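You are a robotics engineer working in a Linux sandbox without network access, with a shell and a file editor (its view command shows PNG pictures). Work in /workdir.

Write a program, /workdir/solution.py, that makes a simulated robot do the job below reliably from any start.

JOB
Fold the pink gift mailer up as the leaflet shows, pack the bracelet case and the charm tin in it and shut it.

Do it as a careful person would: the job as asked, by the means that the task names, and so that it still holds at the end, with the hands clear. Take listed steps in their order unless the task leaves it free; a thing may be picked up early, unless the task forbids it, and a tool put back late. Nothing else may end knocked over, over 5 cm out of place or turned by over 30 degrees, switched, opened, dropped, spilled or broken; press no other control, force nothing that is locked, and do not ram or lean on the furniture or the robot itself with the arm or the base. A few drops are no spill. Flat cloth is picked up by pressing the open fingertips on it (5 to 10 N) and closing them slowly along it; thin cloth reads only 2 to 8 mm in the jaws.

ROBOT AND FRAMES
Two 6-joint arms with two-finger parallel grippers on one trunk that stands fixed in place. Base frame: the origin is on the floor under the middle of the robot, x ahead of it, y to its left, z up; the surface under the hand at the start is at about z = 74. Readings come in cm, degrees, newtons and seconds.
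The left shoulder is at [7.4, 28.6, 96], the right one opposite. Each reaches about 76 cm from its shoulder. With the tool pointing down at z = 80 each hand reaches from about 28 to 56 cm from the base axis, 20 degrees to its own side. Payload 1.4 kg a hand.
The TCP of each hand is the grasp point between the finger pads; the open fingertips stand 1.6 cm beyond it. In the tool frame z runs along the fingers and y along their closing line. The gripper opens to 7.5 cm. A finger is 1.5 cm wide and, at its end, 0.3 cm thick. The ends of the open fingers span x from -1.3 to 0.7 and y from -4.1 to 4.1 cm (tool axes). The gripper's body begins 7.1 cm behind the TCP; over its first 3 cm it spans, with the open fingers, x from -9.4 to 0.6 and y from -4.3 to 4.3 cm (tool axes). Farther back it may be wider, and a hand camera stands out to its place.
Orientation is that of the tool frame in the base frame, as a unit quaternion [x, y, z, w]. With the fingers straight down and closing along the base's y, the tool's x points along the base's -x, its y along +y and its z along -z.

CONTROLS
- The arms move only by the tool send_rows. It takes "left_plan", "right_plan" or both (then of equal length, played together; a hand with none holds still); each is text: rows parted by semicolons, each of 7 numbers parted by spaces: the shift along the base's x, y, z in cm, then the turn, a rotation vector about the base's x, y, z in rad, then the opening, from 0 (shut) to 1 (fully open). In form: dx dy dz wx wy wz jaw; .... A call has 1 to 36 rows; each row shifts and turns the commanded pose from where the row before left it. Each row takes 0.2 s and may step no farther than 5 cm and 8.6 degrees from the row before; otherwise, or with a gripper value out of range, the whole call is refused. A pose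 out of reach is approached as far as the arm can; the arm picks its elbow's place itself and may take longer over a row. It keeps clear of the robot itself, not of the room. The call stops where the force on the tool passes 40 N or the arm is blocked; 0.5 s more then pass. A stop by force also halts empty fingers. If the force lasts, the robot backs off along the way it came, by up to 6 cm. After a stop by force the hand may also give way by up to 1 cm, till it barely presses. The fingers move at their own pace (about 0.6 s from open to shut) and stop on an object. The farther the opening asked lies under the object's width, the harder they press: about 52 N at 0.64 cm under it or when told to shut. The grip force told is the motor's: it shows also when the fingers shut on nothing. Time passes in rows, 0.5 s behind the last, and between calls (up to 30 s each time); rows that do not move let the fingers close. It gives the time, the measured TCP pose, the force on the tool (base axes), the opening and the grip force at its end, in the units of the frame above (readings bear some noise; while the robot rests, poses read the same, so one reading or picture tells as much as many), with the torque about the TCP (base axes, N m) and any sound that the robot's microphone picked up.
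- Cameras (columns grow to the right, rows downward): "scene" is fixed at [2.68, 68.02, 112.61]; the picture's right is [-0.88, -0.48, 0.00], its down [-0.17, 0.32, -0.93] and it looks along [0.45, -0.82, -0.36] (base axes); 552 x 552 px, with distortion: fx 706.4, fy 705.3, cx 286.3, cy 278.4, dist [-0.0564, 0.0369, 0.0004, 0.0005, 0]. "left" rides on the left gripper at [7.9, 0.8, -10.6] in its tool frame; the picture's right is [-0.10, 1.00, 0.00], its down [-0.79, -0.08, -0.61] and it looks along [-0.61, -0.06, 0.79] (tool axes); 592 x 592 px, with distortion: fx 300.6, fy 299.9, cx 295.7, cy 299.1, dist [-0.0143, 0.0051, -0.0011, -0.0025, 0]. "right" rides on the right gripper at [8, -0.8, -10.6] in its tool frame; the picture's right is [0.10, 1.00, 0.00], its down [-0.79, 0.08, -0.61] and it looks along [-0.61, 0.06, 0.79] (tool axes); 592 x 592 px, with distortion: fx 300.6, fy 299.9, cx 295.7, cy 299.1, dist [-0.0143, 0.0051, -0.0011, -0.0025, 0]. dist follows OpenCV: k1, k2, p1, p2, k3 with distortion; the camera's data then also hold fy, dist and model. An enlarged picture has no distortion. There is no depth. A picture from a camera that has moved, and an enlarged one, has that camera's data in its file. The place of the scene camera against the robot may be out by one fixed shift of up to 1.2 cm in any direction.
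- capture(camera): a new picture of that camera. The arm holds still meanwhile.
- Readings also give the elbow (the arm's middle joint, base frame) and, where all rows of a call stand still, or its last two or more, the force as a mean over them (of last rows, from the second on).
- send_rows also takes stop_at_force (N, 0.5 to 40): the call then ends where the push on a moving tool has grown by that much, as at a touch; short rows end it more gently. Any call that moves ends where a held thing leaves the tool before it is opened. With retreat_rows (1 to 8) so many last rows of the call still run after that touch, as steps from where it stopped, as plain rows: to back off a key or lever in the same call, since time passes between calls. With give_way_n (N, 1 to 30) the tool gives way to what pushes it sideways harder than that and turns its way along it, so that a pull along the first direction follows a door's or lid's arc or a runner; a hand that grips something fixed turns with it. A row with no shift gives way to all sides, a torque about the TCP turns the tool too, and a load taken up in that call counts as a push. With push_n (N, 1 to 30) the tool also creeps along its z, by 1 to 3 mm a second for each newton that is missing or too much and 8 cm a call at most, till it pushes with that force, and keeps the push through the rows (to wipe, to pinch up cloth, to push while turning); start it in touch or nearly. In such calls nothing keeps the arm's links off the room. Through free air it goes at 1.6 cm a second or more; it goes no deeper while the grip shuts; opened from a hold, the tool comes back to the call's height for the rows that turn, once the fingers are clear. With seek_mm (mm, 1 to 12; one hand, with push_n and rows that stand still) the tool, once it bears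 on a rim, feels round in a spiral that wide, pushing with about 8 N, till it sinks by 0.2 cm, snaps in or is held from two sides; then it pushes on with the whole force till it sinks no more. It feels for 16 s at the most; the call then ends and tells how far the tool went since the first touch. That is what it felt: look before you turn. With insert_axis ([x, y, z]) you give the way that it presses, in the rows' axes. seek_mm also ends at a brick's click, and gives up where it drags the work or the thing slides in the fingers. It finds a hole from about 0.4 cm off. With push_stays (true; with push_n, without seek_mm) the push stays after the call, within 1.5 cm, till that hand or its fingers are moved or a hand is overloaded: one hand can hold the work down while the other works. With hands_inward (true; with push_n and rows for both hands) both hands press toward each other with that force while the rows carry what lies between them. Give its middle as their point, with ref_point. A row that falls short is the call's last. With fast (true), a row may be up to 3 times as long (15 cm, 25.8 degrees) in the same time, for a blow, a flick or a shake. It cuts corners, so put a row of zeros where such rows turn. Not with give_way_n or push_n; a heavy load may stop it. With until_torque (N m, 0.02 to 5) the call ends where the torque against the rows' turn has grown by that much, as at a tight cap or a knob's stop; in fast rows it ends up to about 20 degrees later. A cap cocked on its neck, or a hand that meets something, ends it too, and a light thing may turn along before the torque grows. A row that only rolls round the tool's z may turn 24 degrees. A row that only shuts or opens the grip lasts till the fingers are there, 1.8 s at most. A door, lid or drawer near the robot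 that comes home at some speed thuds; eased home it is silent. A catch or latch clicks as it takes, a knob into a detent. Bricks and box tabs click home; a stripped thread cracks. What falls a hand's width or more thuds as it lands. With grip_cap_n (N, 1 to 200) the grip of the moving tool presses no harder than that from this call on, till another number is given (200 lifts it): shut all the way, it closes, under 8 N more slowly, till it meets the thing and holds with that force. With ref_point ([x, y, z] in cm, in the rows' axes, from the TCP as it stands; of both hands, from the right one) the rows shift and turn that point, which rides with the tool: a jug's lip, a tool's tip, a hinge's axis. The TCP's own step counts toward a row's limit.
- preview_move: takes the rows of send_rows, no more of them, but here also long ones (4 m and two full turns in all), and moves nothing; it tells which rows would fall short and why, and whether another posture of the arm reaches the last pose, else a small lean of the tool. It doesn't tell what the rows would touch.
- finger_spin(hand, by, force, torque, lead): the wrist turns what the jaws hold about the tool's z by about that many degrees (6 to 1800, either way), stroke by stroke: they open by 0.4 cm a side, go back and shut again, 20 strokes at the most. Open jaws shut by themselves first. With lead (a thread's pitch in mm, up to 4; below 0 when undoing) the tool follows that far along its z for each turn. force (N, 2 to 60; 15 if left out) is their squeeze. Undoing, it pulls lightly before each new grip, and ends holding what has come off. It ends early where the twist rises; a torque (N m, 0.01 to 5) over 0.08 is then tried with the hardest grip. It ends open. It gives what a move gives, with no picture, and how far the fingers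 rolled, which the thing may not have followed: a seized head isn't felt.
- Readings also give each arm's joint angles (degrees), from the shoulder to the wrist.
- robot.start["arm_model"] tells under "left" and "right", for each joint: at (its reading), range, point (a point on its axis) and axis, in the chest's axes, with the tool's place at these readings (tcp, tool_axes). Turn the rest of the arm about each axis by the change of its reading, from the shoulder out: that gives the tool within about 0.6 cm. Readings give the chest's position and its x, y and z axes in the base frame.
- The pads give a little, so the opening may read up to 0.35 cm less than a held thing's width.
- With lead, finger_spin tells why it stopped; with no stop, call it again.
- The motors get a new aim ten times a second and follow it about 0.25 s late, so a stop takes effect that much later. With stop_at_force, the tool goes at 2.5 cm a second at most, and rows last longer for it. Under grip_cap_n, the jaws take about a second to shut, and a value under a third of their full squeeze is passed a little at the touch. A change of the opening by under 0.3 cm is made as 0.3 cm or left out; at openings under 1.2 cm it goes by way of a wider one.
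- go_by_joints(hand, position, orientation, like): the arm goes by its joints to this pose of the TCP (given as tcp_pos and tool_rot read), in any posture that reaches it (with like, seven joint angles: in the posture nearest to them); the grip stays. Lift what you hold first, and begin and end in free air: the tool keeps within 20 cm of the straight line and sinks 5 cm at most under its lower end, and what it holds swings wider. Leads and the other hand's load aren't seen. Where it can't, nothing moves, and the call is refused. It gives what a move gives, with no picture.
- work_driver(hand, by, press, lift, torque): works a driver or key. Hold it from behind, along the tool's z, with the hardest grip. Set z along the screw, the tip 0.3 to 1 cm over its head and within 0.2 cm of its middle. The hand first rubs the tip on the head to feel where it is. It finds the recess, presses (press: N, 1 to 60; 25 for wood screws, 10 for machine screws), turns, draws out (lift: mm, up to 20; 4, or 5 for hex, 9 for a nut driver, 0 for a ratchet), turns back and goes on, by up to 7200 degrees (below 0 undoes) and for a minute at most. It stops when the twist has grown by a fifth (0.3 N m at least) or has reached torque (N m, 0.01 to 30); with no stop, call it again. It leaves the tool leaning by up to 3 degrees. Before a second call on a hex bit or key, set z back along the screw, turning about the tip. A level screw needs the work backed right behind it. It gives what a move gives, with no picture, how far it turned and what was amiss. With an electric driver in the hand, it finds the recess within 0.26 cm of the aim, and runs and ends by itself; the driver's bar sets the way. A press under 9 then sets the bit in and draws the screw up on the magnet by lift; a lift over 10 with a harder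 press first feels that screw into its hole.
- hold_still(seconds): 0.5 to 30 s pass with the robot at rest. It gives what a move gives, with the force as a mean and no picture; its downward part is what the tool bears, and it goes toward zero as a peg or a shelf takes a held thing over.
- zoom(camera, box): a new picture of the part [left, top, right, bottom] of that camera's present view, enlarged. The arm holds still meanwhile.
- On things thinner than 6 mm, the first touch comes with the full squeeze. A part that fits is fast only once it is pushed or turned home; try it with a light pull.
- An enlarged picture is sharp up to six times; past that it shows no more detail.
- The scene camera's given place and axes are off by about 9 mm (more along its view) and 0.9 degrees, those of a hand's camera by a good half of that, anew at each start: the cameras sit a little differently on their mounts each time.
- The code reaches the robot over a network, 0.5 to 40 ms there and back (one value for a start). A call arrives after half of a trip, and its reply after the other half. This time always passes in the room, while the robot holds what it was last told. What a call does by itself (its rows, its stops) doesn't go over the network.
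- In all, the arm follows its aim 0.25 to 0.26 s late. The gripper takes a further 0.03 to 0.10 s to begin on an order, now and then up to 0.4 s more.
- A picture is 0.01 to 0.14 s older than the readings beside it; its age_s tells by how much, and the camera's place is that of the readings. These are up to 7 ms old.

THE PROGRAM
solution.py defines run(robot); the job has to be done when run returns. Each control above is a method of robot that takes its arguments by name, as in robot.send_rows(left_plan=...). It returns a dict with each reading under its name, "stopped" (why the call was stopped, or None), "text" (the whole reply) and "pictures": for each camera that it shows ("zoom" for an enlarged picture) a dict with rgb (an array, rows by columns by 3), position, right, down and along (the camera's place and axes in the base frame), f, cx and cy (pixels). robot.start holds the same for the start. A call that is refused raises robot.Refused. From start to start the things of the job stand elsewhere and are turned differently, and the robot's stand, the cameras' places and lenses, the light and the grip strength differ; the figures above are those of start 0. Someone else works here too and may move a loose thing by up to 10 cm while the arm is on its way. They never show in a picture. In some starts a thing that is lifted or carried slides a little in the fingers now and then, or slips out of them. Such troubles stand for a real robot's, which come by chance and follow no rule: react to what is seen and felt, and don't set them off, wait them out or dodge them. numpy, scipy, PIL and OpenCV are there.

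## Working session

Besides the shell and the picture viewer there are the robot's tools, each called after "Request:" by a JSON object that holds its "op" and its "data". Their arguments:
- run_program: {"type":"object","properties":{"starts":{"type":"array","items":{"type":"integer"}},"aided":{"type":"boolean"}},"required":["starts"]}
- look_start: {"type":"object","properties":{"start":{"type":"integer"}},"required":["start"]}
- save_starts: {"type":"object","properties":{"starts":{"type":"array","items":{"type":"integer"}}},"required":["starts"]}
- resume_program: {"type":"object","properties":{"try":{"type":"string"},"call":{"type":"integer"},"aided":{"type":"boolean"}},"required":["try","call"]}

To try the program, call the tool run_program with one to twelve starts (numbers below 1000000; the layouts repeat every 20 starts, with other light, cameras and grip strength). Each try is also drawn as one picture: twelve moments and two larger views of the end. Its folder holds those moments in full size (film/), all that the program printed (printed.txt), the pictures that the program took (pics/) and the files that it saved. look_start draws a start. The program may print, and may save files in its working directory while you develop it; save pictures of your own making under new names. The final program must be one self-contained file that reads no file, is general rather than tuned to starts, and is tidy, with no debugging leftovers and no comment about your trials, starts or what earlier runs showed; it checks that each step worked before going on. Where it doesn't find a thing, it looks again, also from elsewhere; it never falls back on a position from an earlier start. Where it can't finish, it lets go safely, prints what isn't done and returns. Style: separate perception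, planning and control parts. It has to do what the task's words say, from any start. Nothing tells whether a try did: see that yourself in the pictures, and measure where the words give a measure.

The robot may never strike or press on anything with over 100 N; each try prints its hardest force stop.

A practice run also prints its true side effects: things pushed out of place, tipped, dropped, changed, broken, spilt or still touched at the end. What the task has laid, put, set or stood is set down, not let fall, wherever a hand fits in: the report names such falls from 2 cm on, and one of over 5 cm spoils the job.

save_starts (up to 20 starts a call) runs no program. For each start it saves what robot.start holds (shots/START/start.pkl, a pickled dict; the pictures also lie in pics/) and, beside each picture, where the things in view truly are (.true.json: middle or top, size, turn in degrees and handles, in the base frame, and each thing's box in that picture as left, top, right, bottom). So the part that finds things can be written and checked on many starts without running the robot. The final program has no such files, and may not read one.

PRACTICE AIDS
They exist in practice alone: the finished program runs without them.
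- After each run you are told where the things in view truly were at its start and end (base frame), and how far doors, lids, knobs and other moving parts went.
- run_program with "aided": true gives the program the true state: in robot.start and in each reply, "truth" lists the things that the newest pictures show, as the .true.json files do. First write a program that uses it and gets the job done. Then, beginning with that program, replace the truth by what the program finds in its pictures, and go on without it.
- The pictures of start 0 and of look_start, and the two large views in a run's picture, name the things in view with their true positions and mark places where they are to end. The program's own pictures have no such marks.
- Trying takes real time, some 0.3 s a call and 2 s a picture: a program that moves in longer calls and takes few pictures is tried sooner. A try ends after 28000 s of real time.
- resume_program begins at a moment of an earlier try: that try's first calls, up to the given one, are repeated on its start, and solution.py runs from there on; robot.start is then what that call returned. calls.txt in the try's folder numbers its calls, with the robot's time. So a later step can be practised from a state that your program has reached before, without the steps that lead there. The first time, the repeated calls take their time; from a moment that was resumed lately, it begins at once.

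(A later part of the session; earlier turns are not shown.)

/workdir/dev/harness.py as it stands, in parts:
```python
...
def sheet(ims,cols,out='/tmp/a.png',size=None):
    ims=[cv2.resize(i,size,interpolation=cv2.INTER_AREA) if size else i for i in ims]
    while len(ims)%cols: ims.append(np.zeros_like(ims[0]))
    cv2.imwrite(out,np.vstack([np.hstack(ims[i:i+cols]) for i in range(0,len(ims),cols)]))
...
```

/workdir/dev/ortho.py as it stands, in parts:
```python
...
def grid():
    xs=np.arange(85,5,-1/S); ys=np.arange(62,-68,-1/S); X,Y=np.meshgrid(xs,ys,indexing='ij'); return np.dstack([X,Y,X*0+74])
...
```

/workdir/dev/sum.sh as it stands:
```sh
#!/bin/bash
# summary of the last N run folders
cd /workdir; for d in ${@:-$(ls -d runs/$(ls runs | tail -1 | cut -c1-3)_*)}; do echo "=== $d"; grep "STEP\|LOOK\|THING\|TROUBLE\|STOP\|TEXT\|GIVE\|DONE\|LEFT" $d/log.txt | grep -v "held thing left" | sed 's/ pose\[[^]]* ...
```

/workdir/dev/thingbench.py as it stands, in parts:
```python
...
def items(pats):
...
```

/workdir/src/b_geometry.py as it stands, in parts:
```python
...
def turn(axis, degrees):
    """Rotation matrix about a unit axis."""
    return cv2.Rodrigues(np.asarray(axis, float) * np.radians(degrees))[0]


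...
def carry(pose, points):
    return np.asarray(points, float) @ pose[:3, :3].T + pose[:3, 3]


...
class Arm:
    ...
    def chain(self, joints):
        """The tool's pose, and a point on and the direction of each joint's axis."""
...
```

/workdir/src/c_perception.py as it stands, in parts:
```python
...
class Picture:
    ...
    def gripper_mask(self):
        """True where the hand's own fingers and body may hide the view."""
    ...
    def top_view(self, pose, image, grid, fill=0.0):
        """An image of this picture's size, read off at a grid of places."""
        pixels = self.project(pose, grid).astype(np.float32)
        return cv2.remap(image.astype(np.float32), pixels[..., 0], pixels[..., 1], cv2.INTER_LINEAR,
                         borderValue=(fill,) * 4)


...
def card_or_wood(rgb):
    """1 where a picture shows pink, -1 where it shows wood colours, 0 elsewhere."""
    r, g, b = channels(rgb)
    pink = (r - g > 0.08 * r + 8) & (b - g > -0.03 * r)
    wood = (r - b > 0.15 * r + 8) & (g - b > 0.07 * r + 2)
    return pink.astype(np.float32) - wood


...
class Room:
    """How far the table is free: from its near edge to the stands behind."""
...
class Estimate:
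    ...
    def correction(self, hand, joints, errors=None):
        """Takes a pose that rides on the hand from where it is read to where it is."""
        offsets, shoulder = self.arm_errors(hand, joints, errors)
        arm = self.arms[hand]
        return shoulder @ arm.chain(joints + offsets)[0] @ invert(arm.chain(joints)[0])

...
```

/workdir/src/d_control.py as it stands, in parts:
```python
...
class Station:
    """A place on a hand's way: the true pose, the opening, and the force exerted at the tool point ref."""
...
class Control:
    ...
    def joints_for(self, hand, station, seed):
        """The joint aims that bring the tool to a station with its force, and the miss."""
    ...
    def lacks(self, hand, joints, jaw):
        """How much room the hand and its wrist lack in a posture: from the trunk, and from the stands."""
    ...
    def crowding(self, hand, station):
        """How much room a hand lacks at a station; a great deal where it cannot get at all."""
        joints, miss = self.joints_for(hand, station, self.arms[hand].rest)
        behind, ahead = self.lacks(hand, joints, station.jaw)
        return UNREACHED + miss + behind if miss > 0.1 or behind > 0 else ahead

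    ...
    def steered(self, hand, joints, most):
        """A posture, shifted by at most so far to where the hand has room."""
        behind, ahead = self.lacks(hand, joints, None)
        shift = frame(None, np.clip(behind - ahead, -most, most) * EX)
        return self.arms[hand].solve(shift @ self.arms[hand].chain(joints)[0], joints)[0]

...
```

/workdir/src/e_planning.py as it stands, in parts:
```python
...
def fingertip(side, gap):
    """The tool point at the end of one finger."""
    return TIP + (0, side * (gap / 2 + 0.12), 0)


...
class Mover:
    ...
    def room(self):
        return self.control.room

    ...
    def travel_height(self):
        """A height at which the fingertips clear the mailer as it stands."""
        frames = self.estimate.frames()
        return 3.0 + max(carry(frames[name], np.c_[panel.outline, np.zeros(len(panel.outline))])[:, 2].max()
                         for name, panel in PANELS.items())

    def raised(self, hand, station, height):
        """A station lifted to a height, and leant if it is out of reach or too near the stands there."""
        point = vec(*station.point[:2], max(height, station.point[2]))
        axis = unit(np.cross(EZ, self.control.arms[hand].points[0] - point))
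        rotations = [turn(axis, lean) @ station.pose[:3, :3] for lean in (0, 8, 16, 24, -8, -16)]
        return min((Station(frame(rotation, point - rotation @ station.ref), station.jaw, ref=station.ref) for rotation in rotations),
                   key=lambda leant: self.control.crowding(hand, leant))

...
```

```bash
cd /workdir; cat > dev/sum2.sh <<'E'
#!/bin/bash
# short summary: no pose errors, only changed hinges
cd /workdir; dev/sum.sh "$@" | sed -E 's/ err\[[^]]*\]//g; s/ R=[0-9]\([^)]*\)//g; s/ I=[0-9]\([^)]*\)//g; s/fold the //; s/ t=[0-9]+//; s/THING (#[0-9]+) (bracelet|charm) /\1 /g; s/work:[0-9]+ > //; s/stopped in row [0-9]+ //; s/a move was cut short: //; s/the force on the tool passed its limit at//; s/\(the readings[^[]*//; s/ \|#[0-9]+( \|)/ |\1/g; s/\(([+-][01]\.[0-9]\??)\)//g' | grep -v "^Could\|^Backing" | cut -c1-${W:-420}
E
chmod +x dev/sum2.sh; dev/sum2.sh
```

```text
=== runs/062_start12

#0 find the blank [40. 0. 0.] |#21 case [60.8 -46.6] 1 |#21 tin [41.4 44.5] 82
#21 lay out the blank [43.8 4.4 -19.4] | |#85 |#117
#144 lift the inner wall [39.6 8.9 -1.9] |#168
#168 far side [39.5 8.8 -2.1] |#189 fS=0
#189 far side [39.9 8.9 -1.9] | |#240 fS=0
#240 far side [40.1 8.9 -2.2] | |#295 fS=12 |#328 fS=78
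#328 near side [37.9 8.6 3.5] |#355 nS=17(+2.5) |#388 nS=81
#388 near front ear [37.5 8.5 3.3] |#409 nS=82 nFE=87
#409 near back ear [37.8 8.3 2.1] |#431 nS=82 nBE=97
#431 far front ear [38.6 8.6 2.8] |#452 fS=78 fFE=84
#452 far back ear [38.7 8.8 2.7] |#474 fS=78 fFE=66(+19.5) fBE=87 nFE=87(+2.5)
#474 roll the front wall [39.2 8.6 2.8] | STOP 494 (left hand):  43 N [2.2, 4.1, 16.3] [-0.3, -3.3, 5.5] |TROUBLE #494 stopped in row 3 (left hand): the force on the tool passed its limit at 43 N (the readin checked:151 > fold_front:114 > roll_front:386 > move:194 > play:187 |#509 F=52(+2.9) R=18(+40.2) I=48(-20.5) fBE=87 nBE=96
#509 roll the front wall [40. 8. 2.1] | TEXT 534 heard: click, click |#549 fBE=87 nBE=96
#549 far back ear [40.4 8.4 1.8] |#572 fBE=98
#572 far wing [40.4 8.6 1.9] |#595 fW=0
#595 far wing [40.5 8.6 2.1] |#620 fW=16 |#653 fW=95(+11.5)
#653 near wing [41. 8.5 2.1] |#678 fW=95(+9.2) nW=16(-8.4) |#712 fW=95(+8.9) nW=96
#712 flap [40.7 8.9 1.9] |#737 Fl=16 fW=95(+7.8) |#771 Fl=64
#771 pack the bracelet case [40.7 9.1 1.8] |#774 case [60.4 -46.9] 1 |TROUBLE #774 the bracelet case is out of reach <lambda>:201 > pack:221 > slide_thing:74
#779 find the mailer again [40.7 9.1 1.8] |#798 FAILED Fl=64 fBE=98 fW=95 nBE=96 nW=96 |#802 Fl=64(+3.9) fBE=98 fW=95 nBE=96(+2.8) nW=96 |#808
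#808 pack the bracelet case [40.8 9. 1.5] |#811 case [60.2 -46.7] 1 |TROUBLE #811 the bracelet case is out of reach <lambda>:201 > pack:221 > slide_thing:74
#816 find the mailer again [40.8 9. 1.5] |#835 FAILED Fl=64 fBE=98 fW=95 nBE=96 nW=96 |#839 Fl=64(+3.0) fBE=98 fW=95 nBE=96(+2.5) nW=96 |#845
#845 pack the bracelet case [40.8 9. 1.4] |#848 case [60.1 -46.7] 1 |TROUBLE #848 the bracelet case is out of reach <lambda>:201 > pack:221 > slide_thing:74
#853 find the mailer again [40.8 9. 1.4] |#872 FAILED Fl=64 fBE=98 fW=95 nBE=96 nW=96 |#876 Fl=64(+4.1) fBE=98 fW=95 nBE=96(+2.2) nW=96 |#882
#882 pack the bracelet case [40.8 8.9 1.5] |#885 case [60.4 -46.8] 1 |TROUBLE #885 the bracelet case is out of reach <lambda>:201 > pack:221 > slide_thing:74
=== runs/062_start24

#0 find the blank [40. 0. 0.] |#22 case [65.4 -43.5] 0 |#22 tin [39.2 29.6] -89
#22 lay out the blank [45.6 0.6 -2.5] |#24 tin [39.3 29.4] -89 |#38 tin [39.5 35.4] -89 | |#104
#131 lift the inner wall [38.8 5.7 -2. ] |#153 I=11
#153 far side [38.7 5.6 -2. ] |#175 fS=2
#175 far side [39. 5.6 -2. ] |#197 fS=13 |#228 fS=82
#228 near side [37.3 5.1 0.7] | |#289 nS=6 |#319 nS=79
#319 near front ear [39.8 5.5 -2.4] |#341 nS=80 nFE=88
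#341 near back ear [40.3 5.3 -3.3] |#362 nS=80 nFE=84(+4.2) nBE=93
#362 far front ear [40.7 5.6 -2.4] |#382 fS=82 fFE=82
#382 far back ear [41.1 5.4 -2.9] |#404 fS=83 fFE=66(+15.0) fBE=89
#404 roll the front wall [41.1 5.6 -3. ] | TEXT 433 heard: click, click |#449 fBE=89 nBE=92
#449 far back ear [41.6 5.8 -3.4] |#472 fBE=94
#472 far wing [41.7 6.1 -2.9] | |#531 fW=16 |#560 fW=94
#560 near wing [37.5 6.1 -2.1] | |#625 |#651 nW=17(-4.2) |#683 nW=94
#683 flap [38.5 6.8 -2. ] |#709 Fl=16 |#741 Fl=66
#741 pack the bracelet case [38.5 6.9 -2. ] |#744 case [65.2 -43.3] 1 |TROUBLE #757 the hand finds nothing to press on <lambda>:201 > pack:221 > slide_thing:77 > bear_down:249 > feel_down:245
#762 find the mailer again [38.5 6.9 -2. ] |#782 Fl=66 fBE=94 fW=94 nBE=92 nW=94 |#786 Fl=66 fBE=94 fW=94 nBE=92 nW=94 |#792
#792 pack the bracelet case [38.5 6.8 -2.3] |#795 case [64.1 -36.8] 1 |#797 case [64.4 -36.6] 0 |TROUBLE #797 the bracelet case is out of reach <lambda>:201 > pack:221 > slide_thing:74
#802 find the mailer again [38.5 6.8 -2.3] |#821 Fl=66 fBE=94 fW=94 nBE=92 nW=94 |#825 Fl=66(+2.6) fBE=94 fW=94 nBE=92(+2.0) nW=94 |#831
#831 pack the bracelet case [38.5 6.7 -2.2] |#834 case [64.2 -36.8] 2 |TROUBLE #834 the bracelet case is out of reach <lambda>:201 > pack:221 > slide_thing:74
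#839 find the mailer again [38.5 6.7 -2.2] |#858 Fl=66 fBE=94 fW=94 nBE=92 nW=94 |#862 Fl=66 fBE=94 fW=94 nBE=92(+2.1) nW=94 |#868
#868 pack the bracelet case [38.5 6.7 -2.2] |#871 case [64.2 -36.8] 1 |TROUBLE #871 the bracelet case is out of reach <lambda>:201 > pack:221 > slide_thing:74
#876 find the mailer again [38.5 6.7 -2.2] |#895 Fl=66 fBE=94 fW=94 nBE=92 nW=94 |#899 Fl=66 fBE=94 fW=94 nBE=92 nW=94 |#905
#905 pack the bracelet case [38.5 6.7 -2.2] |#908 case [64.2 -36.8] 1 |TROUBLE #908 the bracelet case is out of reach <lambda>:201 > pack:221 > slide_thing:74
=== runs/062_start3

#0 find the blank [40. 0. 0.] |#24 case [27.9 -44.4] -0 |#24 tin [40. 42.2] -8
#24 lay out the blank [31.5 3.2 10.4] |#55
#80 lift the inner wall [29.9 5.4 2.4] |#102
#102 far side [30. 5.3 2.4] |#126 fS=16 |#156 fS=83
#156 near side [29.1 4.8 3.9] | |#229 | STOP 244 (left hand):  40 N [0.7, -3.5, 13.3] [1.2, -0.4, -1.2] |TROUBLE #244 stopped in row 7 (left hand): the force on the tool passed its limit at 40 N (the readin checked:151 > fold_side:86 > lift_edge:270 > squeeze:257 > press_along:262 > move:194 > play:187 |#255 nS=1
#255 near side [40.2 8.7 -1.1] |#280 nS=16(+2.9) |#313 nS=84 nFE=-6(+6.2) nBE=-6(+6.4)
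#313 near front ear [40.2 8.6 -1.7] |#335 nS=85 nFE=88 nBE=-6(+6.1)
#335 near back ear [40.9 8.5 -2.5] |#368 nBE=-6(+5.9) |#389 nS=85 nBE=91
#389 far front ear [39.4 9.3 -0.8] | |#458 |#480 fS=84 fFE=85
#480 far back ear [33.1 6.4 -0.1] |#502 fS=84 fBE=91
#502 roll the front wall [33.1 6.3 -0.2] |#538 fFE=85(+3.0) | STOP 540 (left hand): the arm was blocked (forearm on something outside); the com [2.6, -13.6, 26.4] [-0.3, 0.1, -0.1] |TROUBLE #540 stopped in row 17 (left hand): the arm was blocked (forearm on something outside); the c checked:151 > fold_front:114 > roll_front:369 > come_over:107 > swing:229 > play:187 |#550 F=0 fFE=85(+2.5) fBE=91 nBE=90
#550 roll the front wall [36.5 8.1 -1.2] | STOP 602 (right hand):  43 N (the reading [1.0, 1.2, -1.2] [-1.7, -6.3, 12.1] |TROUBLE #602 stopped in row 5 (right hand): the force on the tool passed its limit at 43 N (the readi checked:151 > fold_front:115 > press_tabs:402 > move:194 > play:187 |#617 F=89(-19.5) R=71(-67.5) I=103(-37.1) fFE=90(-3.0) fBE=91 nBE=90
#617 roll the front wall [36.1 6.1 0.4] | TEXT 640 heard: click, click |#658 R=95(-8.2) I=85(+7.9) fBE=91 nBE=90
#658 near back ear [36.4 6.4 -0.3] |#679 R=93(-6.9) I=86(+6.3) nBE=96
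#679 far wing [36.2 6.5 -0.8] |#718 R=93(-6.8) I=86(+6.5) |#739 R=93(-6.7) I=86(+6.4?) fW=3
#739 far wing [30. 6.1 -2.6] |#760 R=93(-6.8) I=86(+6.4?) fW=19(+4.1) |#791 R=93(-6.7) I=86(+6.3?) fW=95
#791 near wing [30.1 6.1 -2.7] |#826 R=93(-6.6) I=86(+6.3) |#859 R=93(-6.5) I=86(+6.4) nBE=95(+2.5) |#891 R=93(-6.4) I=86(+6.6) fBE=90(+2.6) nBE=95(+2.9) |#917 R=93(-6.4) I=86(+6.4?) nW=17 |#947 R=93(-6.3) I=86(+6.3?) nW=96
#947 flap [38.4 6.2 -0.4] |#971 R=93(-6.3) I=86(+6.2) Fl=11(+3.6) fW=86(+6.5) |#1004 R=93(-6.2) I=86(+6.0) Fl=64
#1004 far wing [39.7 6.9 -2.8] |#1042 R=93(-6.2) I=86(+6.2) |#1068 R=93(-6.2) I=86(+6.0?) fW=98(+5.0)
#1068 pack the bracelet case [30.7 6.4 -4.3] |#1071 case [28. -43.9] 0
#1085 pack the bracelet case [30.7 6.4 -4.3] |#1088 case [36. -44.] 1 |#1092 case [35.8 -44.2] 0 |#1113 R=93(-6.3) I=86(+5.9) |#1116 case [33.6 6.3] 1
#1116 pack the charm tin [30.6 6.7 -4.1] |#1120 tin [39.8 42.7] -8 |#1124 tin [39.9 42.7] -8 |#1142 R=93(-6.2) I=86(+6.0) |#1145 tin [27. 6.6] 61
#1145 shut the lid [30.8 6.6 -4.1] |#1162 R=92(-5.9) I=88(+4.5) B=0(+11.3?) L=-1 Fl=65 |#1197 FAILED R=90(-3.6) I=89(+3.3) B=88(+2.3) L=90 Fl=90 fW=98(-8.0) nBE=90(+5.7?) nW=96(-5.7) |#1202 R=90(-3.8) I=89(+3.3) B=88 L=90 Fl=90(+6.6) fW=98(+2.1) nBE=90(+5.7) nW=96(+3.7) |DONE #1202 t=2020 |LEFT None
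=== runs/062_start33

#0 find the blank [40. 0. 0.] |#24 case [44.8 -58.7] 0 |#24 tin [22. 24.7] -17
#24 lay out the blank [35.6 -1.8 10.6] |#26 tin [22. 24.6] -17 |#41 tin [21.5 34.3] -17 |#75
#102 lift the inner wall [29.8 5.4 0.1] |#124 I=10
#124 far side [29.8 5.2 -0. ] |#149 fS=11 |#179 fS=81
#179 near side [28.6 4.6 1.9] | |#253 |#279 nS=10(+4.6) |#310 I=10(+2.5) nS=82
#310 near front ear [40.1 5.9 -1.4] | |#367 nS=83 nFE=89
#367 near back ear [39.4 5.8 -1.5] |#389 nS=83 nFE=84(+3.9) nBE=90
#389 far front ear [39.6 6.1 -0.4] |#427 nFE=84(+3.0) | |#483 fS=82 fFE=87
#483 far back ear [32. 6.3 -0.8] |#504 fS=82 fBE=91
#504 roll the front wall [31.9 6. -0.6] | | TEXT 576 heard: click, click |#590 R=89(-2.7) I=90(+2.8) fBE=90 nBE=89
#590 near back ear [35.6 6.3 -2. ] |#612 nBE=96
#612 far wing [35.6 6.5 -2.2] |#635 fW=13(+2.0) |#667 fW=95
#667 near wing [35.7 6.5 -2.9] | |#725 nW=13 |#758 nW=94
#758 flap [38.9 6.6 -0.3] |#782 Fl=13 |#813 Fl=66
#813 pack the bracelet case [39.1 7.3 -0.7] |#816 case [44.8 -58.7] 0 |#820 case [45.3 -58.7] 0
#829 pack the bracelet case [39.1 7.3 -0.7] |#831 case [52.1 -57.2] 0 |#833 case [52. -57.2] 0
#849 pack the bracelet case [39.1 7.3 -0.7] |#852 case [36. -44.1] 0 |#856 case [36.1 -44.3] 1 | |#878 case [41.8 7.6] 0
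#878 pack the charm tin [39.1 7.3 -1. ] |#898 tin [22. 34.4] -17 |#900 tin [21.8 34.4] -17
#915 pack the charm tin [39.1 7.3 -1. ] |#918 tin [36.6 37.8] -16 |#922 tin [36.6 37.7] -16 | |#944 tin [34.9 6.8] -1
#944 shut the lid [39.3 7.3 -0.8] |#961 B=0(+11.4?) L=-1 Fl=66 |#995 R=83(+3.2) I=96(-3.1) B=88 L=92 Fl=87(+12.9) fW=90(-24.3) nBE=90(+5.8?) nW=94(+4.0) |DONE #995 t=1706 |LEFT None
```

```bash
cd /workdir; cat > dev/roomview.py <<'E'
import sys; sys.path.insert(0,'/workdir/dev')
from harness import *
ims=[]
for d in sys.argv[1:]:
    f=sorted(glob.glob(d+'/thing_0[12]*.pkl'))[0]; D=pickle.load(open(f,'rb')); T=dict(D['T'])
    for g in sorted(glob.glob(d+'/ck_*.pkl'))[1:4]:
        for n,t in pickle.load(open(g,'rb'))['T'].items(): T.setdefault(n,t)
    m=T['pink gift mailer']; room=Room(D['views'],vec(*m['centre'][:2],m['yaw']%360-180))
    xs=np.arange(10,90,0.25); ys=np.arange(-72,72,0.25); grid=np.stack([*np.meshgrid(xs,ys,indexing='ij'),np.full((len(xs),len(ys)),TABLE)],-1)
    acc=np.zeros(grid.shape); n=np.zeros(grid.shape[:2]); tab=np.zeros(grid.shape[:2],bool)
    for p,cam in D['views']:
        clear=p.top_view(cam,~p.gripper_mask(),grid)>0.99; acc+=p.top_view(cam,p.rgb,grid)*clear[...,None]; n+=clear
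        tab|=clear&(np.abs(p.top_view(cam,card_or_wood(p.rgb),grid))>0.5)
    im=(acc/np.maximum(n,1)[...,None]).astype(np.uint8)[...,::-1].copy(); im[(n>0)&~tab]//=2; im[(n>0)&~tab,0]=200
    px=lambda x,y:(int((y+72)*4),int((x-10)*4))
    for x,y in zip(room.stands,room.y): cv2.circle(im,px(x,y),1,(0,255,0),-1)
    for k,t in T.items():
        if 'leaflet' in k:
            c=np.array([(a*21,b*9.65) for a,b in((1,1),(1,-1),(-1,-1),(-1,1))])@turn(EZ,t['yaw'])[:2,:2].T+t['centre'][:2]
            cv2.polylines(im,[np.array([px(*q) for q in c])],True,(0,0,255),1); print(d,k,np.round(t['centre'],1),t['yaw'])
    ims.append(im[::-1,::-1].copy())
sheet(ims,2)
E
python3 dev/roomview.py runs/062_start3 runs/062_start12 runs/062_start24 runs/062_start33; sed -n '/^def level_grid/,/^def find_fingertip/p' src/c_perception.py
```

```text
runs/062_start3 folding leaflet [60.1 34.  87.3] 90.0
runs/062_start3 mailer leaflet [ 63.1 -12.4  87.3] -106.0
runs/062_start12 folding leaflet [75.1 34.  87.3] 90.0
runs/062_start24 folding leaflet [70.1 34.  87.3] 90.0
runs/062_start24 mailer leaflet [ 70.  -11.   87.3] -101.0
runs/062_start33 folding leaflet [60.1 24.  87.3] 90.0
runs/062_start33 mailer leaflet [ 64.9 -21.5  87.3] -86.0
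def level_grid(centre, half, cell, height):
    """Places on a level square; rows go along x and columns along y."""
    steps = cell * np.arange(-round(half / cell), round(half / cell) + 1)
    x, y = np.meshgrid(centre[0] + steps, centre[1] + steps, indexing="ij")
    return np.dstack([x, y, np.full(x.shape, height)])


def channels(rgb, blur=1.0):
    return cv2.split(cv2.GaussianBlur(rgb.astype(np.float32), (0, 0), blur))


def card_or_wood(rgb):
    """1 where a picture shows pink, -1 where it shows wood colours, 0 elsewhere."""
    r, g, b = channels(rgb)
    pink = (r - g > 0.08 * r + 8) & (b - g > -0.03 * r)
    wood = (r - b > 0.15 * r + 8) & (g - b > 0.07 * r + 2)
    return pink.astype(np.float32) - wood


FINGER_HULL = np.array([(0.75, -0.1, 1.7), (-0.5, -0.1, 1.7), (0.75, 0.4, 1.7), (-0.5, 0.4, 1.7),
                        (0.8, 3.4, -7.1), (0.8, -0.1, -7.1), (-9.4, 3.4, -7.1), (-9.4, -0.1, -7.1)])
FINGER_MARK = vec(0.6, 0.1, 1.37)


def find_fingertip(picture, near):
```

View /tmp/a.png

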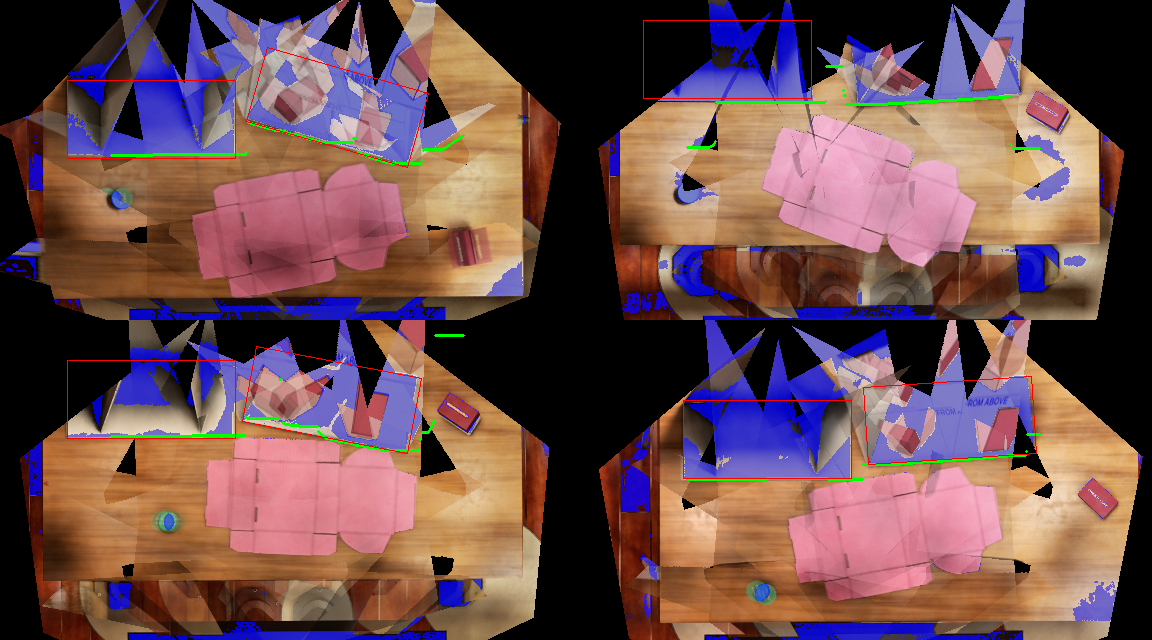

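```bash
cd /workdir; grep -n "#53[4-9]\|#54[0-2]" runs/062_start3/log.txt | cut -c1-190; sed -n '538,542p' runs/062_start3/calls.txt | cut -c1-200; python3 - <<'E'
import sys; sys.path.insert(0,'/workdir/dev')
from harness import *
from clear import *
d=pickle.load(open('runs/062_start3/look_538.pkl','rb')); j=pickle.load(open('runs/062_start3/ck_502.pkl','rb'))['obj']; c=j.control; e=c.estimate; e.mean=d['post']
p=d['pictures'][1]; start=p.joints; A=c.arms['left']
st=j.raised('left',j.at((0,21.5,9),0,48,90,0,ref=fingertip(-1,0)),j.travel_height())
goal,miss=c.joints_for('left',st,A.rest); count=int(np.ceil(max((np.abs(goal-start)/(3,3,4,5,5,5)).max(),1))); print(j.pose,start,goal,count)
for k in range(1,count+1,2):
    q0=start+(goal-start)*k/count; q=c.steered('left',q0,1.5*min(k,count-k)); T,Pt,_=A.chain(q); C=e.correction('left',q); Pt=carry(C,Pt)-(0,0,74); T=C@T
    print(k,np.round(c.lacks('left',q0,None),1),np.round(c.lacks('left',q,None),1),'P2',Pt[2].round(0),'P3',Pt[3].round(1),'P4',Pt[4].round(1),'tcp',(T[:3,3]-(0,0,74)).round(1),'body',(carry(T,(-9.4,0,-7.1))-(0,0,74)).round(1))
E
```

```text
498:  #534 park:115  r[-8.7 -47. 17.8] lag[0.3 0. -0.2] F[0. 0. -3.] | 
499:  #535 picture_from:158  l[0.3 -3.8 2.6] lag[0.3 -0.8 -0.4] F[0. -0. -2.] | 
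500:  #537 picture_from:158  l[1. -3.4 3. ] lag[-0. -0.4 -0. ] F[-5. 4. -1.] | 
501:LOOK #538 left ok pose[36.6  8.  -0.7] err[0.5 0.2 0.3] fFE=85(+3.0)
502:  #539 rise:102  l[2.9 -2.7 9. ] lag[0.5 -0.7 -0.1] F[-6. 6. -3.] | 
504:  #540 come_over:107  l[9.6 20.8 10.8] lag[0. 0. 0.] F[3. -14. 26.] | 
505:TROUBLE #540 a move was cut short: stopped in row 17 (left hand): the arm was blocked (forearm on something outside); the c checked:151 > fold_front:114 > roll_front:369 > come_over:107 
506:  #541 back_off:138  l[11.1 21.1 11.4] lag[1.5 0.3 0.6] F[-1. -3. 8.] w1.30 g0 | 
507:  #542 back_off:139  l[8.9 23.4 13.6] lag[0.2 0.2 -0.4] F[1. 0. -2.] w1.30 g0 | 
538 901.4 s capture
539 903.0 s send_rows
540 906.8 s send_rows
541 908.4 s send_rows
542 909.5 s send_rows
[36.57  8.01 -0.67] [34.9 27.8 78.7 63.6 91.1 14.8] [-19.12  40.18  97.45  64.17  47.22 -32.28] 19
1 [0. 0.] [0. 0.] P2 [18. 22. 45.] P3 [40.2  9.6 43.2] P4 [44.5  7.1 36.4] tcp [38.6  8.3 18.9] body [46.8  6.6 27.1]
3 [0. 0.] [0. 0.] P2 [19. 23. 45.] P3 [42.5 12.9 41.5] P4 [46.6 11.1 34.5] tcp [39.3 11.3 17.4] body [48.1  9.9 25. ]
5 [0. 0.] [0. 0.] P2 [21. 24. 45.] P3 [44.3 16.6 39.8] P4 [48.3 15.2 32.5] tcp [39.6 14.2 16.1] body [49.  13.2 23.1]
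7 [0. 0.] [0. 0.] P2 [22. 25. 44.] P3 [45.8 20.4 38.1] P4 [49.3 19.6 30.6] tcp [39.7 17.  14.9] body [49.5 16.6 21.4]
9 [0. 0.] [0. 0.] P2 [23. 27. 44.] P3 [46.7 24.4 36.4] P4 [49.9 23.9 28.6] tcp [39.6 19.6 13.8] body [49.6 20.  19.9]
11 [0.  1.2] [0. 0.] P2 [23. 28. 45.] P3 [46.  28.4 34.7] P4 [48.7 28.3 26.8] tcp [38.1 22.1 12.8] body [48.3 23.3 18.5]
13 [0. 0.] [0. 0.] P2 [24. 30. 44.] P3 [47.2 32.5 33. ] P4 [49.4 32.6 24.9] tcp [38.8 24.5 12. ] body [49.1 26.6 17.4]
15 [0. 0.] [0. 0.] P2 [25. 32. 43.] P3 [46.7 36.5 31.3] P4 [48.4 36.8 23.1] tcp [38.3 26.7 11.2] body [48.4 29.8 16.4]
17 [0. 0.] [0. 0.] P2 [25. 34. 43.] P3 [45.7 40.5 29.6] P4 [46.8 40.8 21.3] tcp [37.7 28.8 10.6] body [47.6 32.9 15.5]
19 [0. 0.] [0. 0.] P2 [25. 37. 43.] P3 [44.2 44.2 28. ] P4 [44.9 44.5 19.6] tcp [37.  30.8 10.1] body [46.4 35.9 14.8]
```

```bash
cd /workdir; python3 - <<'E'
import sys; sys.path.insert(0,'/workdir/dev')
from harness import *
from clear import *
d=pickle.load(open('runs/062_start3/look_538.pkl','rb')); j=pickle.load(open('runs/062_start3/ck_502.pkl','rb'))['obj']; c=j.control; e=c.estimate; e.mean=d['post']
p=d['pictures'][1]; A=c.arms['left']
now=Station(e.correction('left',p.joints)@p.tool,JAW,ref=SIGHT); up=j.raised('left',now,j.travel_height()); start,m=c.joints_for('left',up,p.joints); print(j.travel_height(),m,c.crowding('left',up))
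st=j.raised('left',j.at((0,21.5,9),0,48,90,0,ref=fingertip(-1,0)),j.travel_height())
goal,miss=c.joints_for('left',st,A.rest); count=int(np.ceil(max((np.abs(goal-start)/(3,3,4,5,5,5)).max(),1))); print(j.pose,start,goal,count)
for k in range(1,count+1,1):
    q0=start+(goal-start)*k/count; q=c.steered('left',q0,1.5*min(k,count-k)); T,Pt,_=A.chain(q); C=e.correction('left',q); Pt=carry(C,Pt)-(0,0,74); T=C@T
    if k>6: print(k,np.round(c.lacks('left',q0,None),1),np.round(c.lacks('left',q,None),1),'P3',Pt[3].round(1),'P4',Pt[4].round(1),'tcp',(T[:3,3]-(0,0,74)).round(1),'body',(carry(T,(-9.4,0,-7.1))-(0,0,74)).round(1))
E
ls runs/062_start3/film runs/062_start3/pics | head -30; grep -A8 "#542 back_off" runs/062_start3/log.txt | cut -c1-150
```

```text
83.0958375624331 0.0017729584719581555 0
[36.57  8.01 -0.67] [34.78 29.02 62.75 78.24 91.07 14.69] [-19.12  40.18  97.45  64.17  47.22 -32.28] 18
7 [0. 0.] [0. 0.] P3 [47.  20.9 41.5] P4 [50.5 20.2 33.9] tcp [40.7 17.3 18.3] body [50.5 17.1 24.8]
8 [0. 0.] [0. 0.] P3 [47.5 23.1 40.2] P4 [50.8 22.6 32.5] tcp [40.7 18.7 17.4] body [50.7 18.9 23.6]
9 [0.  0.3] [0. 0.] P3 [47.6 25.3 38.9] P4 [50.7 24.9 31.1] tcp [40.3 20.2 16.5] body [50.4 20.7 22.5]
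10 [0.  0.5] [0. 0.] P3 [47.7 27.5 37.7] P4 [50.5 27.3 29.8] tcp [39.9 21.5 15.6] body [50.1 22.5 21.4]
11 [0. 0.] [0. 0.] P3 [48.2 29.7 36.4] P4 [50.8 29.7 28.4] tcp [40.2 22.9 14.8] body [50.4 24.3 20.4]
12 [0.  1.9] [0. 0.] P3 [46.2 31.9 35.2] P4 [48.5 32.  27.1] tcp [38.  24.2 14. ] body [48.2 26.1 19.5]
13 [0.  0.9] [0. 0.] P3 [47.  34.1 34. ] P4 [49.  34.3 25.8] tcp [38.6 25.4 13.2] body [48.8 27.8 18.5]
14 [0. 0.] [0. 0.] P3 [47.4 36.2 32.7] P4 [49.2 36.5 24.5] tcp [39.1 26.6 12.5] body [49.2 29.6 17.7]
15 [0. 0.] [0. 0.] P3 [46.9 38.3 31.5] P4 [48.3 38.6 23.3] tcp [38.6 27.7 11.9] body [48.7 31.2 16.9]
16 [0. 0.] [0. 0.] P3 [46.1 40.4 30.3] P4 [47.3 40.7 22. ] tcp [38.1 28.8 11.2] body [48.  32.8 16.1]
17 [0. 0.] [0. 0.] P3 [45.2 42.3 29.2] P4 [46.2 42.6 20.8] tcp [37.6 29.8 10.6] body [47.3 34.4 15.5]
18 [0. 0.] [0. 0.] P3 [44.2 44.2 28. ] P4 [44.9 44.5 19.6] tcp [37.  30.8 10.1] body [46.4 35.9 14.8]
runs/062_start3/film:
00_0s.png
01_56s.png
02_114s.png
03_187s.png
04_298s.png
05_454s.png
06_733s.png
07_907s.png
08_1119s.png
09_1379s.png
10_1703s.png
11_2027s.png

runs/062_start3/pics:
000_left.json
000_left.png
000_right.json
000_right.png
000_scene.json
000_scene.png
004_zoom.json
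004_zoom.png
005_left.json
005_left.png
007_left.json
007_left.png
010_left.json
010_left.png
012_left.json
  #542 back_off:139  l[8.9 23.4 13.6] lag[0.2 0.2 -0.4] F[1. 0. -2.] w1.30 g0 | 
  #545 rise:102  l[9.1 23.4 15.8] lag[0.4 0.1 -0.4] F[2. 0. -3.] w1.30 g0 | 
  #546 park:115  l[-7.7 29.5 17.9] lag[0.2 -0.4 -0.1] F[4. 1. 1.] w1.30 g0 | 
  #547 picture_from:158  r[0.3 -3. 3.1] lag[0.3 -0. 0.1] F[-7. -7. -2.] | 
  #549 picture_from:158  r[1.1 -2.6 3.2] lag[0.1 0.4 0.2] F[-7. -8. -3.] | 
LOOK #550 right ok pose[36.5  8.1 -1.2] err[ 0.4  0.3 -0.2] F=0(-0.4) R=0(+10.2) I=7(+81.4) fFE=85(+2.5) fBE=91(-0.1) nBE=90(-0.6)
STEP #550 roll the front wall  t=923 [36.5  8.1 -1.2]
  #551 come_over:107  l[-0.1 21.8 8.9] lag[-0.1 0.3 -0.2] F[-4. -2. 0.] | 
  #552 rise:102  r[0.6 -3.5 8.9] lag[-0.5 -0.4 -0.2] F[5. 6. 4.] | 
```

View /workdir/runs/062_start3/film/07_907s.png

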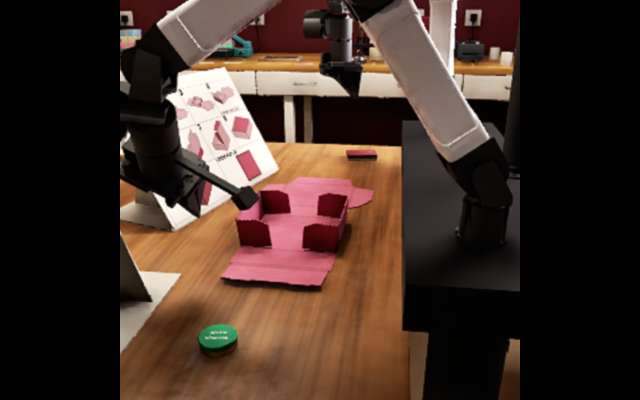

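```bash
cd /workdir; f(){ awk "/^STEP #$2 /,/^STEP #$3 /" runs/062_start$1/log.txt | grep "lift_edge\|squeeze\|STOP" | sed 's/lift_edge:/L/; s/squeeze:/S/; s/box.*t[0-9]//' | cut -c1-110 | tail -n +${4:-5} | head -${5:-14}; echo; }; f 12 168 189; f 12 189 240 5 16; f 12 240 328 5 16; f 12 572 595; f 24 153 175; f 3 679 739
```

```text
  #175 L264  r2.0/1.4 l[7.5 3.8 0.3] lag[-0.2 -0.2 0.1] F[-11. 5. 2.] | 
  #176 L264  r2.0/1.4 l[7.6 3.9 0.3] lag[-0.1 -0.1 0.4] F[6. -3. 6.] | 
  #177 L264  r2.0/1.4 l[7.6 3.9 0.2] lag[-0.2 -0.1 0.6] F[-9. 4. 7.] | 
  #178 L264  r2.0/1.5 l[7.6 4. 0.1] lag[-0.1 0. 0.8] F[5. -3. 12.] | 
  #179 L264  r2.0/1.3 l[7.5 3.9 -0.2] lag[-0.2 -0.1 -0.5] F[-2. 0. 29.] | 
  #180 S257  l[7. 4. -0.3] lag[-0.7 0. -0.6] F[1. -2. 27.] w5.67 g0 | 
  #181 S257  l[7.5 4. -0.2] lag[-0.3 -0. -0.5] F[-4. 0. 28.] w5.91 g9 | 
  #182 S257  l[7.8 3.9 -0.2] lag[0. -0.1 -0.5] F[-2. -0. 28.] w6.51 g14 | 
  #183 L281  r9.6/8.0 l[7.2 3.9 -0.3] lag[-0.5 -0.1 -0.6] F[-0. -1. 29.] w6.48 g11 | fS=12
  #184 L281  r20.2/17.3 l[6.4 4.1 -0.6] lag[-1.3 0.1 -0.9] F[-0. -2. 28.] w4.81 g0 | fS=0
  #185 L284  r10.0/10.7 l[8.1 4.2 2.9] lag[0.4 0.2 -0.4] F[-2. 0. -2.]  | 

  #226 L264  r2.0/1.8 l[7.7 3.9 0.6] lag[-0.1 -0.1 0.4] F[-1. -0. 2.] | 
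  #227 L264  r2.0/1.7 l[7.6 3.9 0.2] lag[-0.1 -0.1 0.3] F[-11. 4. 4.] | 
  #228 L264  r2.0/1.5 l[7.6 3.9 0.2] lag[-0.1 -0.1 0.6] F[-9. 3. 7.] | 
  #229 L264  r2.0/1.8 l[7.6 3.9 0.1] lag[-0.1 -0.1 0.8] F[6. -5. 13.] | 
  #230 L264  r2.0/1.4 l[7.5 3.8 -0.2] lag[-0.2 -0.2 -0.6] F[-4. -1. 27.] | 
  #231 S257  l[7.1 3.9 -0.3] lag[-0.7 -0.1 -0.6] F[1. -2. 27.] w5.64 g0 | 
  #232 S257  l[7.4 4. -0.3] lag[-0.4 -0. -0.6] F[-1. -2. 28.] w6.10 g9 | 
  #233 S257  l[7.8 3.9 -0.3] lag[0.1 -0.1 -0.5] F[-3. -1. 28.] w6.67 g15 | 
  #234 L281  r9.3/7.7 l[7.2 3.8 -0.4] lag[-0.5 -0.2 -0.6] F[-1. -0. 28.] w6.62 g13 | fS=10
  #235 L281  r19.7/15.8 l[6.4 4. -0.6] lag[-1.3 0. -0.8] F[-1. -1. 26.] w4.97 g0 | fS=0
  #236 L284  r10.0/10.8 l[8.2 4.1 3. ] lag[0.5 0.1 -0.3] F[-1. 0. -3.]  | 

  #278 L264  r2.0/1.5 l[7.7 4. 0.6] lag[0. 0. 0.4] F[-1. 0. 2.] | 
  #279 L264  r2.0/1.5 l[7.8 4. 0.2] lag[0. 0. 0.3] F[-10. 5. 3.] | 
  #280 L264  r2.0/1.5 l[7.8 4.1 0.2] lag[0. 0.1 0.6] F[2. -1. 8.] | 
  #281 L264  r2.0/1.5 l[7.8 4.1 0.1] lag[0. 0.1 0.8] F[7. -4. 10.] | 
  #282 L264  r2.0/1.6 l[7.6 4.1 -0.3] lag[-0.2 0.1 -0.6] F[-1. -2. 27.] | 
  #283 S257  l[7.3 4. -0.3] lag[-0.4 0. -0.6] F[-1. -0. 27.] w5.64 g0 | 
  #284 S257  l[7.5 4.1 -0.2] lag[-0.3 0.1 -0.5] F[-2. -1. 27.] w5.67 g7 | 
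  #285 S257  l[7.8 4.1 -0.3] lag[0.1 0.1 -0.6] F[2. -3. 26.] w6.53 g14 | 
  #286 S257  l[7.9 4.1 -0.3] lag[0.2 0.1 -0.5] F[1. -2. 27.] w6.53 g12 | 
  #287 L281  r8.3/6.6 l[7.4 4. -0.4] lag[-0.3 -0. -0.5] F[2. -1. 27.] w6.51 g10 | fS=11
  #288 L281  r19.0/16.9 l[7.2 4. -0.5] lag[-0.6 -0. -0.6] F[1. -1. 27.] w6.40 g14 | fS=23
  #289 L281  r29.7/27.0 l[6.8 4.3 -0.9] lag[-1. 0.3 -1. ] F[-4. -0. 26.] w4.91 g0 | fS=12
  #291 L284  r10.0/10.6 l[8.1 4.1 3. ] lag[0.4 0.1 -0.3] F[0. -1. -4.]  | 

  #579 L264  r-2.0/-2.1 r[6.4 -22.1 0.4] lag[-0. -0.1 0.2] F[-0. 0. 3.] | 
  #580 L264  r-2.0/-2.1 r[6.4 -22.2 0.2] lag[-0.1 -0.2 0.3] F[-0. -0. 3.] | 
  #581 L264  r-2.0/-2.1 r[6.4 -22.2 0.2] lag[-0.1 -0.2 0.6] F[2. 1. 8.] | 
  #582 L264  r-2.0/-2.0 r[6.4 -22.2 0.1] lag[-0.1 -0.2 0.8] F[2. 2. 11.] | 
  #583 L264  r-2.0/-1.1 r[6.2 -22. -0.3] lag[-0.2 -0. -0.6] F[-1. -0. 29.] | 
  #584 S257  r[5.9 -22.2 -0.3] lag[-0.5 -0.2 -0.6] F[-0. 0. 29.] w5.62 g0 | 
  #585 S257  r[6.1 -22.2 -0.3] lag[-0.4 -0.2 -0.6] F[-2. 1. 28.] w5.59 g9  | 
  #586 S257  r[6.5 -22.2 -0.3] lag[0. -0.2 -0.6] F[-4. 1. 30.] w6.37 g8 | 
  #587 S257  r[6.7 -22.1 -0.3] lag[0.3 -0.1 -0.7] F[-2. 0. 29.] w6.67 g16 | 
  #588 L281  r-6.6/-5.2 r[6.1 -22. -0.4] lag[-0.4 -0. -0.8] F[2. 0. 27.] w6.62 g13 | fW=10
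  #589 L281  r-15.5/-12.1 r[5. -22.3 -0.7] lag[-1.5 -0.3 -1. ] F[-1. 2. 28.] w4.00 g0 | fW=0
  #590 L284  r-10.0/-10.5 r[6.5 -22.1 2.8] lag[0.1 -0.1 -0.5] F[-0. 1. -4.] | 

  #160 L264  r2.0/1.4 l[7.7 4. 0.4] lag[-0. -0. 0.2] F[-4. 2. 2.] | 
  #161 L264  r2.0/1.4 l[7.7 4. 0.3] lag[0. -0. 0.4] F[-5. 2. 6.] | 
  #162 L264  r2.0/1.3 l[7.7 4. 0.3] lag[-0. -0. 0.7] F[2. -1. 9.] | 
  #163 L264  r2.0/1.6 l[7.7 4.1 0.2] lag[-0. 0.1 0.9] F[7. -4. 13.] | 
  #164 L264  r2.0/1.4 l[7.5 4.2 -0.2] lag[-0.2 0.2 -0.6] F[1. -2. 27.] | 
  #165 S257  l[7.1 4.2 -0.2] lag[-0.6 0.2 -0.6] F[1. -1. 28.] w5.63 g0 | 
  #166 S257  l[7.5 4.1 -0.1] lag[-0.2 0.1 -0.5] F[-3. -0. 27.] w5.89 g8 | 
  #167 S257  l[7.8 4.1 -0.1] lag[0.1 0.1 -0.5] F[-2. -0. 27.] w6.40 g14 | 
  #168 L281  r9.8/7.9 l[7.3 4. -0.2] lag[-0.4 0. -0.6] F[1. -1. 29.] w6.37 g11 | fS=11
  #169 L281  r20.6/17.6 l[6.7 4.2 -0.4] lag[-1. 0.2 -0.9] F[1. -1. 24.] w4.90 g0 | fS=2
  #170 L284  r10.0/10.4 l[8. 4.1 2.8] lag[0.2 0.1 -0.5] F[-0. -1. -4.]  | 

  #726 L264  r-2.0/-1.6 r[6.2 -22.2 0.3] lag[-0.2 -0.2 0.1] F[-0. -0. 5.] | 
  #727 L264  r-2.0/-1.4 r[6.2 -22.2 0.2] lag[-0.2 -0.2 0.3] F[-3. -1. 12.] | 
  #728 L264  r-2.0/-0.8 r[5.9 -22.2 -0. ] lag[-0.6 -0.2 -0.4] F[3. 2. 29.] | 
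  #729 S257  r[5.6 -22.3 0. ] lag[-0.9 -0.3 -0.4] F[2. 2. 29.] w5.59 g0 | 
  #730 S257  r[5.9 -22.2 0. ] lag[-0.5 -0.2 -0.4] F[-3. 2. 30.] w5.96 g9 | 
  #731 S257  r[6.1 -22.3 0. ] lag[-0.3 -0.3 -0.5] F[1. 2. 28.] w6.48 g10 | 
  #732 L281  r-8.1/-6.2 r[5.8 -22.2 0. ] lag[-0.6 -0.2 -0.5] F[2. 2. 29.] w6.43 g7 | fW=11
  #733 L281  r-17.2/-14.2 r[5.2 -22.4 -0.2] lag[-1.2 -0.4 -0.7] F[-2. 2. 28.] w4.68 g0 | fW=3
  #734 L284  r-10.0/-10.4 r[6.5 -22.2 2.9] lag[0. -0.2 -0.4] F[0. 1. -3.] | 
```

```bash
cd /workdir; f(){ awk "/^STEP #$2 /,/^STEP #$3 /" runs/${6:-062}_start$1/log.txt | grep "lift_edge:28\|squeeze\|STOP" | sed 's/lift_edge:/L/; s/squeeze:/S/; s/ y-\?[0-9]* t[0-9]//' | cut -c1-120 | tail -n +${4:-1} | head -${5:-14}; echo; }; f 12 572 595; f 12 595 653;  f 3 739 791; f 3 156 255;  f 24 228 319; f 33 612 667
```

```text
  #584 S257  r[5.9 -22.2 -0.3] lag[-0.5 -0.2 -0.6] F[-0. 0. 29.] w5.62 g0 | 
  #585 S257  r[6.1 -22.2 -0.3] lag[-0.4 -0.2 -0.6] F[-2. 1. 28.] w5.59 g9 box 42.5 8.4 74.2 | 
  #586 S257  r[6.5 -22.2 -0.3] lag[0. -0.2 -0.6] F[-4. 1. 30.] w6.37 g8 | 
  #587 S257  r[6.7 -22.1 -0.3] lag[0.3 -0.1 -0.7] F[-2. 0. 29.] w6.67 g16 | 
  #588 L281  r-6.6/-5.2 r[6.1 -22. -0.4] lag[-0.4 -0. -0.8] F[2. 0. 27.] w6.62 g13 | fW=10
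  #589 L281  r-15.5/-12.1 r[5. -22.3 -0.7] lag[-1.5 -0.3 -1. ] F[-1. 2. 28.] w4.00 g0 | fW=0
  #590 L284  r-10.0/-10.5 r[6.5 -22.1 2.8] lag[0.1 -0.1 -0.5] F[-0. 1. -4.] | 

  #607 S257  r[5.9 -22. -0.4] lag[-0.6 0. -0.7] F[-0. 1. 30.] w5.62 g0 | 
  #608 S257  r[5.9 -22. -0.4] lag[-0.6 -0. -0.7] F[-2. 2. 29.] w5.56 g5 box 42.7 8.4 74.2 | 
  #609 S257  r[6.5 -22. -0.4] lag[0. 0. -0.7] F[-3. 2. 29.] w6.40 g8 | 
  #610 S257  r[6.8 -21.9 -0.4] lag[0.3 0.1 -0.8] F[-2. 2. 29.] w6.75 g10 | 
  #611 L281  r-6.5/-5.1 r[6.1 -21.9 -0.4] lag[-0.3 0.1 -0.8] F[0. 1. 30.] w6.72 g9 | fW=11
  #612 L281  r-15.3/-13.6 r[5.9 -21.9 -0.4] lag[-0.6 0.1 -0.9] F[1. 0. 28.] w6.59 g11 | fW=23
  #613 L281  r-24.2/-22.2 r[5.7 -22.1 -0.6] lag[-0.8 -0.1 -1. ] F[-3. 0. 27.] w6.35 g8 | fW=36
  #615 L284  r-10.0/-10.4 r[6.6 -22.1 3.1] lag[0.1 -0.1 -0.2] F[1. 1. -4.] box 43.0 8.4 74.1 | fW=16

  #749 S257  r[6. -22.2 0. ] lag[-0.4 -0.2 -0.4] F[0. 1. 29.] w6.69 g9 | 
  #750 S257  r[6.1 -22.3 0. ] lag[-0.4 -0.3 -0.5] F[0. 3. 28.] w6.66 g16 | fW=5
  #751 L281  r-9.0/-7.0 r[5.7 -22.2 0. ] lag[-0.7 -0.2 -0.5] F[2. 2. 28.] w6.61 g12 | fW=15
  #752 L281  r-17.9/-15.8 r[5.5 -22.3 -0.2] lag[-0.9 -0.3 -0.6] F[1. -0. 28.] w6.46 g14 | fW=28
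  #753 L281  r-27.0/-24.7 r[5.5 -22.5 -0.2] lag[-1. -0.5 -0.7] F[-0. -0. 28.] w6.19 g9 | fW=40
  #755 L284  r-10.0/-10.7 r[6.5 -22.3 2.9] lag[0.1 -0.3 -0.4] F[1. 0. -3.] box 29.8 6.0 74.2 | fW=19

  #240 S257  l[-7.6 4.6 -0. ] lag[0.2 0.6 -0.3] F[-2. -1. 27.] w5.56 g0 | 
  #241 S257  l[-7.8 4.5 -0.1] lag[-0. 0.5 -0.3] F[-0. 0. 27.] w5.62 g0 | 
  #242 S257  l[-8. 4.6 -0.2] lag[-0.3 0.6 -0.4] F[1. 0. 28.] w5.73 g6 | 
  #243 S257  l[-8.3 4.7 -0.1] lag[-0.5 0.7 -0.3] F[-2. -0. 28.] w6.53 g15 box 39.4 8.6 74.1 | 
  STOP 244 stopped in row 7 (left hand): the force on the tool passed its limit at 40 N (the readings [0.7, -3.5, 13.3] 
  #244 S257  l[-11.4 4.6 0.1] lag[0. 0. 0.] F[-1. -1. 28.] w6.50 g6 | nS=1
TROUBLE #244 a move was cut short: stopped in row 7 (left hand): the force on the tool passed its limit at 40 N (the rea

  #276 S257  l[-7.3 4.6 -0.3] lag[0.4 0.6 -0.3] F[-1. -1. 28.] w5.50 g0 | 
  #277 S257  l[-7.6 4.5 -0.3] lag[0.2 0.5 -0.3] F[1. 1. 28.] w5.66 g4 | 
  #278 S257  l[-7.8 4.5 -0.3] lag[-0.1 0.5 -0.3] F[2. 0. 28.] w6.02 g9 | 
  #279 S257  l[-8.2 4.6 -0.4] lag[-0.4 0.6 -0.4] F[-1. 1. 29.] w6.62 g13 | 
  #280 L281  r-8.2/-8.0 l[-7.6 4.5 -0.2] lag[0.1 0.5 -0.2] F[-3. -1. 28.] w6.59 g12 | nS=11
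  #281 L281  r-18.7/-18.5 l[-7.5 4.4 -0.2] lag[0.3 0.4 -0.3] F[-1. 0. 28.] w6.46 g13 | nS=24
  #282 L281  r-29.3/-27.1 l[-6.8 4.3 -0.5] lag[0.9 0.3 -0.6] F[4. -2. 25.] w4.86 g0 | nS=6
  #284 L284  r-10.0/-10.2 l[-7.5 3.8 2.9] lag[0.2 -0.2 -0.4] F[5. -2. -2.] | 

  #622 S257  r[5.7 -22.3 -0. ] lag[-0.7 -0.3 -0.5] F[1. 0. 28.] w5.57 g0 | 
  #623 S257  r[5.9 -22.4 -0. ] lag[-0.6 -0.4 -0.5] F[-1. 1. 29.] w5.71 g3 | 
  #624 S257  r[6.3 -22.4 0. ] lag[-0.1 -0.4 -0.5] F[-1. 1. 28.] w6.64 g14 | 
  #625 S257  r[6.2 -22.5 -0.1] lag[-0.2 -0.5 -0.6] F[2. 2. 27.] w6.64 g14 | 
  #626 L281  r-6.7/-5.4 r[5.8 -22.4 -0.1] lag[-0.6 -0.4 -0.6] F[2. 0. 28.] w6.58 g12 | fW=11
  #627 L281  r-15.6/-14.2 r[5.7 -22.5 -0.2] lag[-0.7 -0.5 -0.6] F[-1. -1. 28.] w6.44 g14 | fW=24
  #628 L281  r-24.6/-23.5 r[5.8 -22.6 -0.3] lag[-0.7 -0.6 -0.7] F[-0. -1. 25.] w5.83 g8 | fW=35
  #630 L284  r-10.0/-10.5 r[6.5 -22.3 2.7] lag[0. -0.3 -0.6] F[1. 0. -3.] box 36.3 6.4 74.2 | fW=13
```

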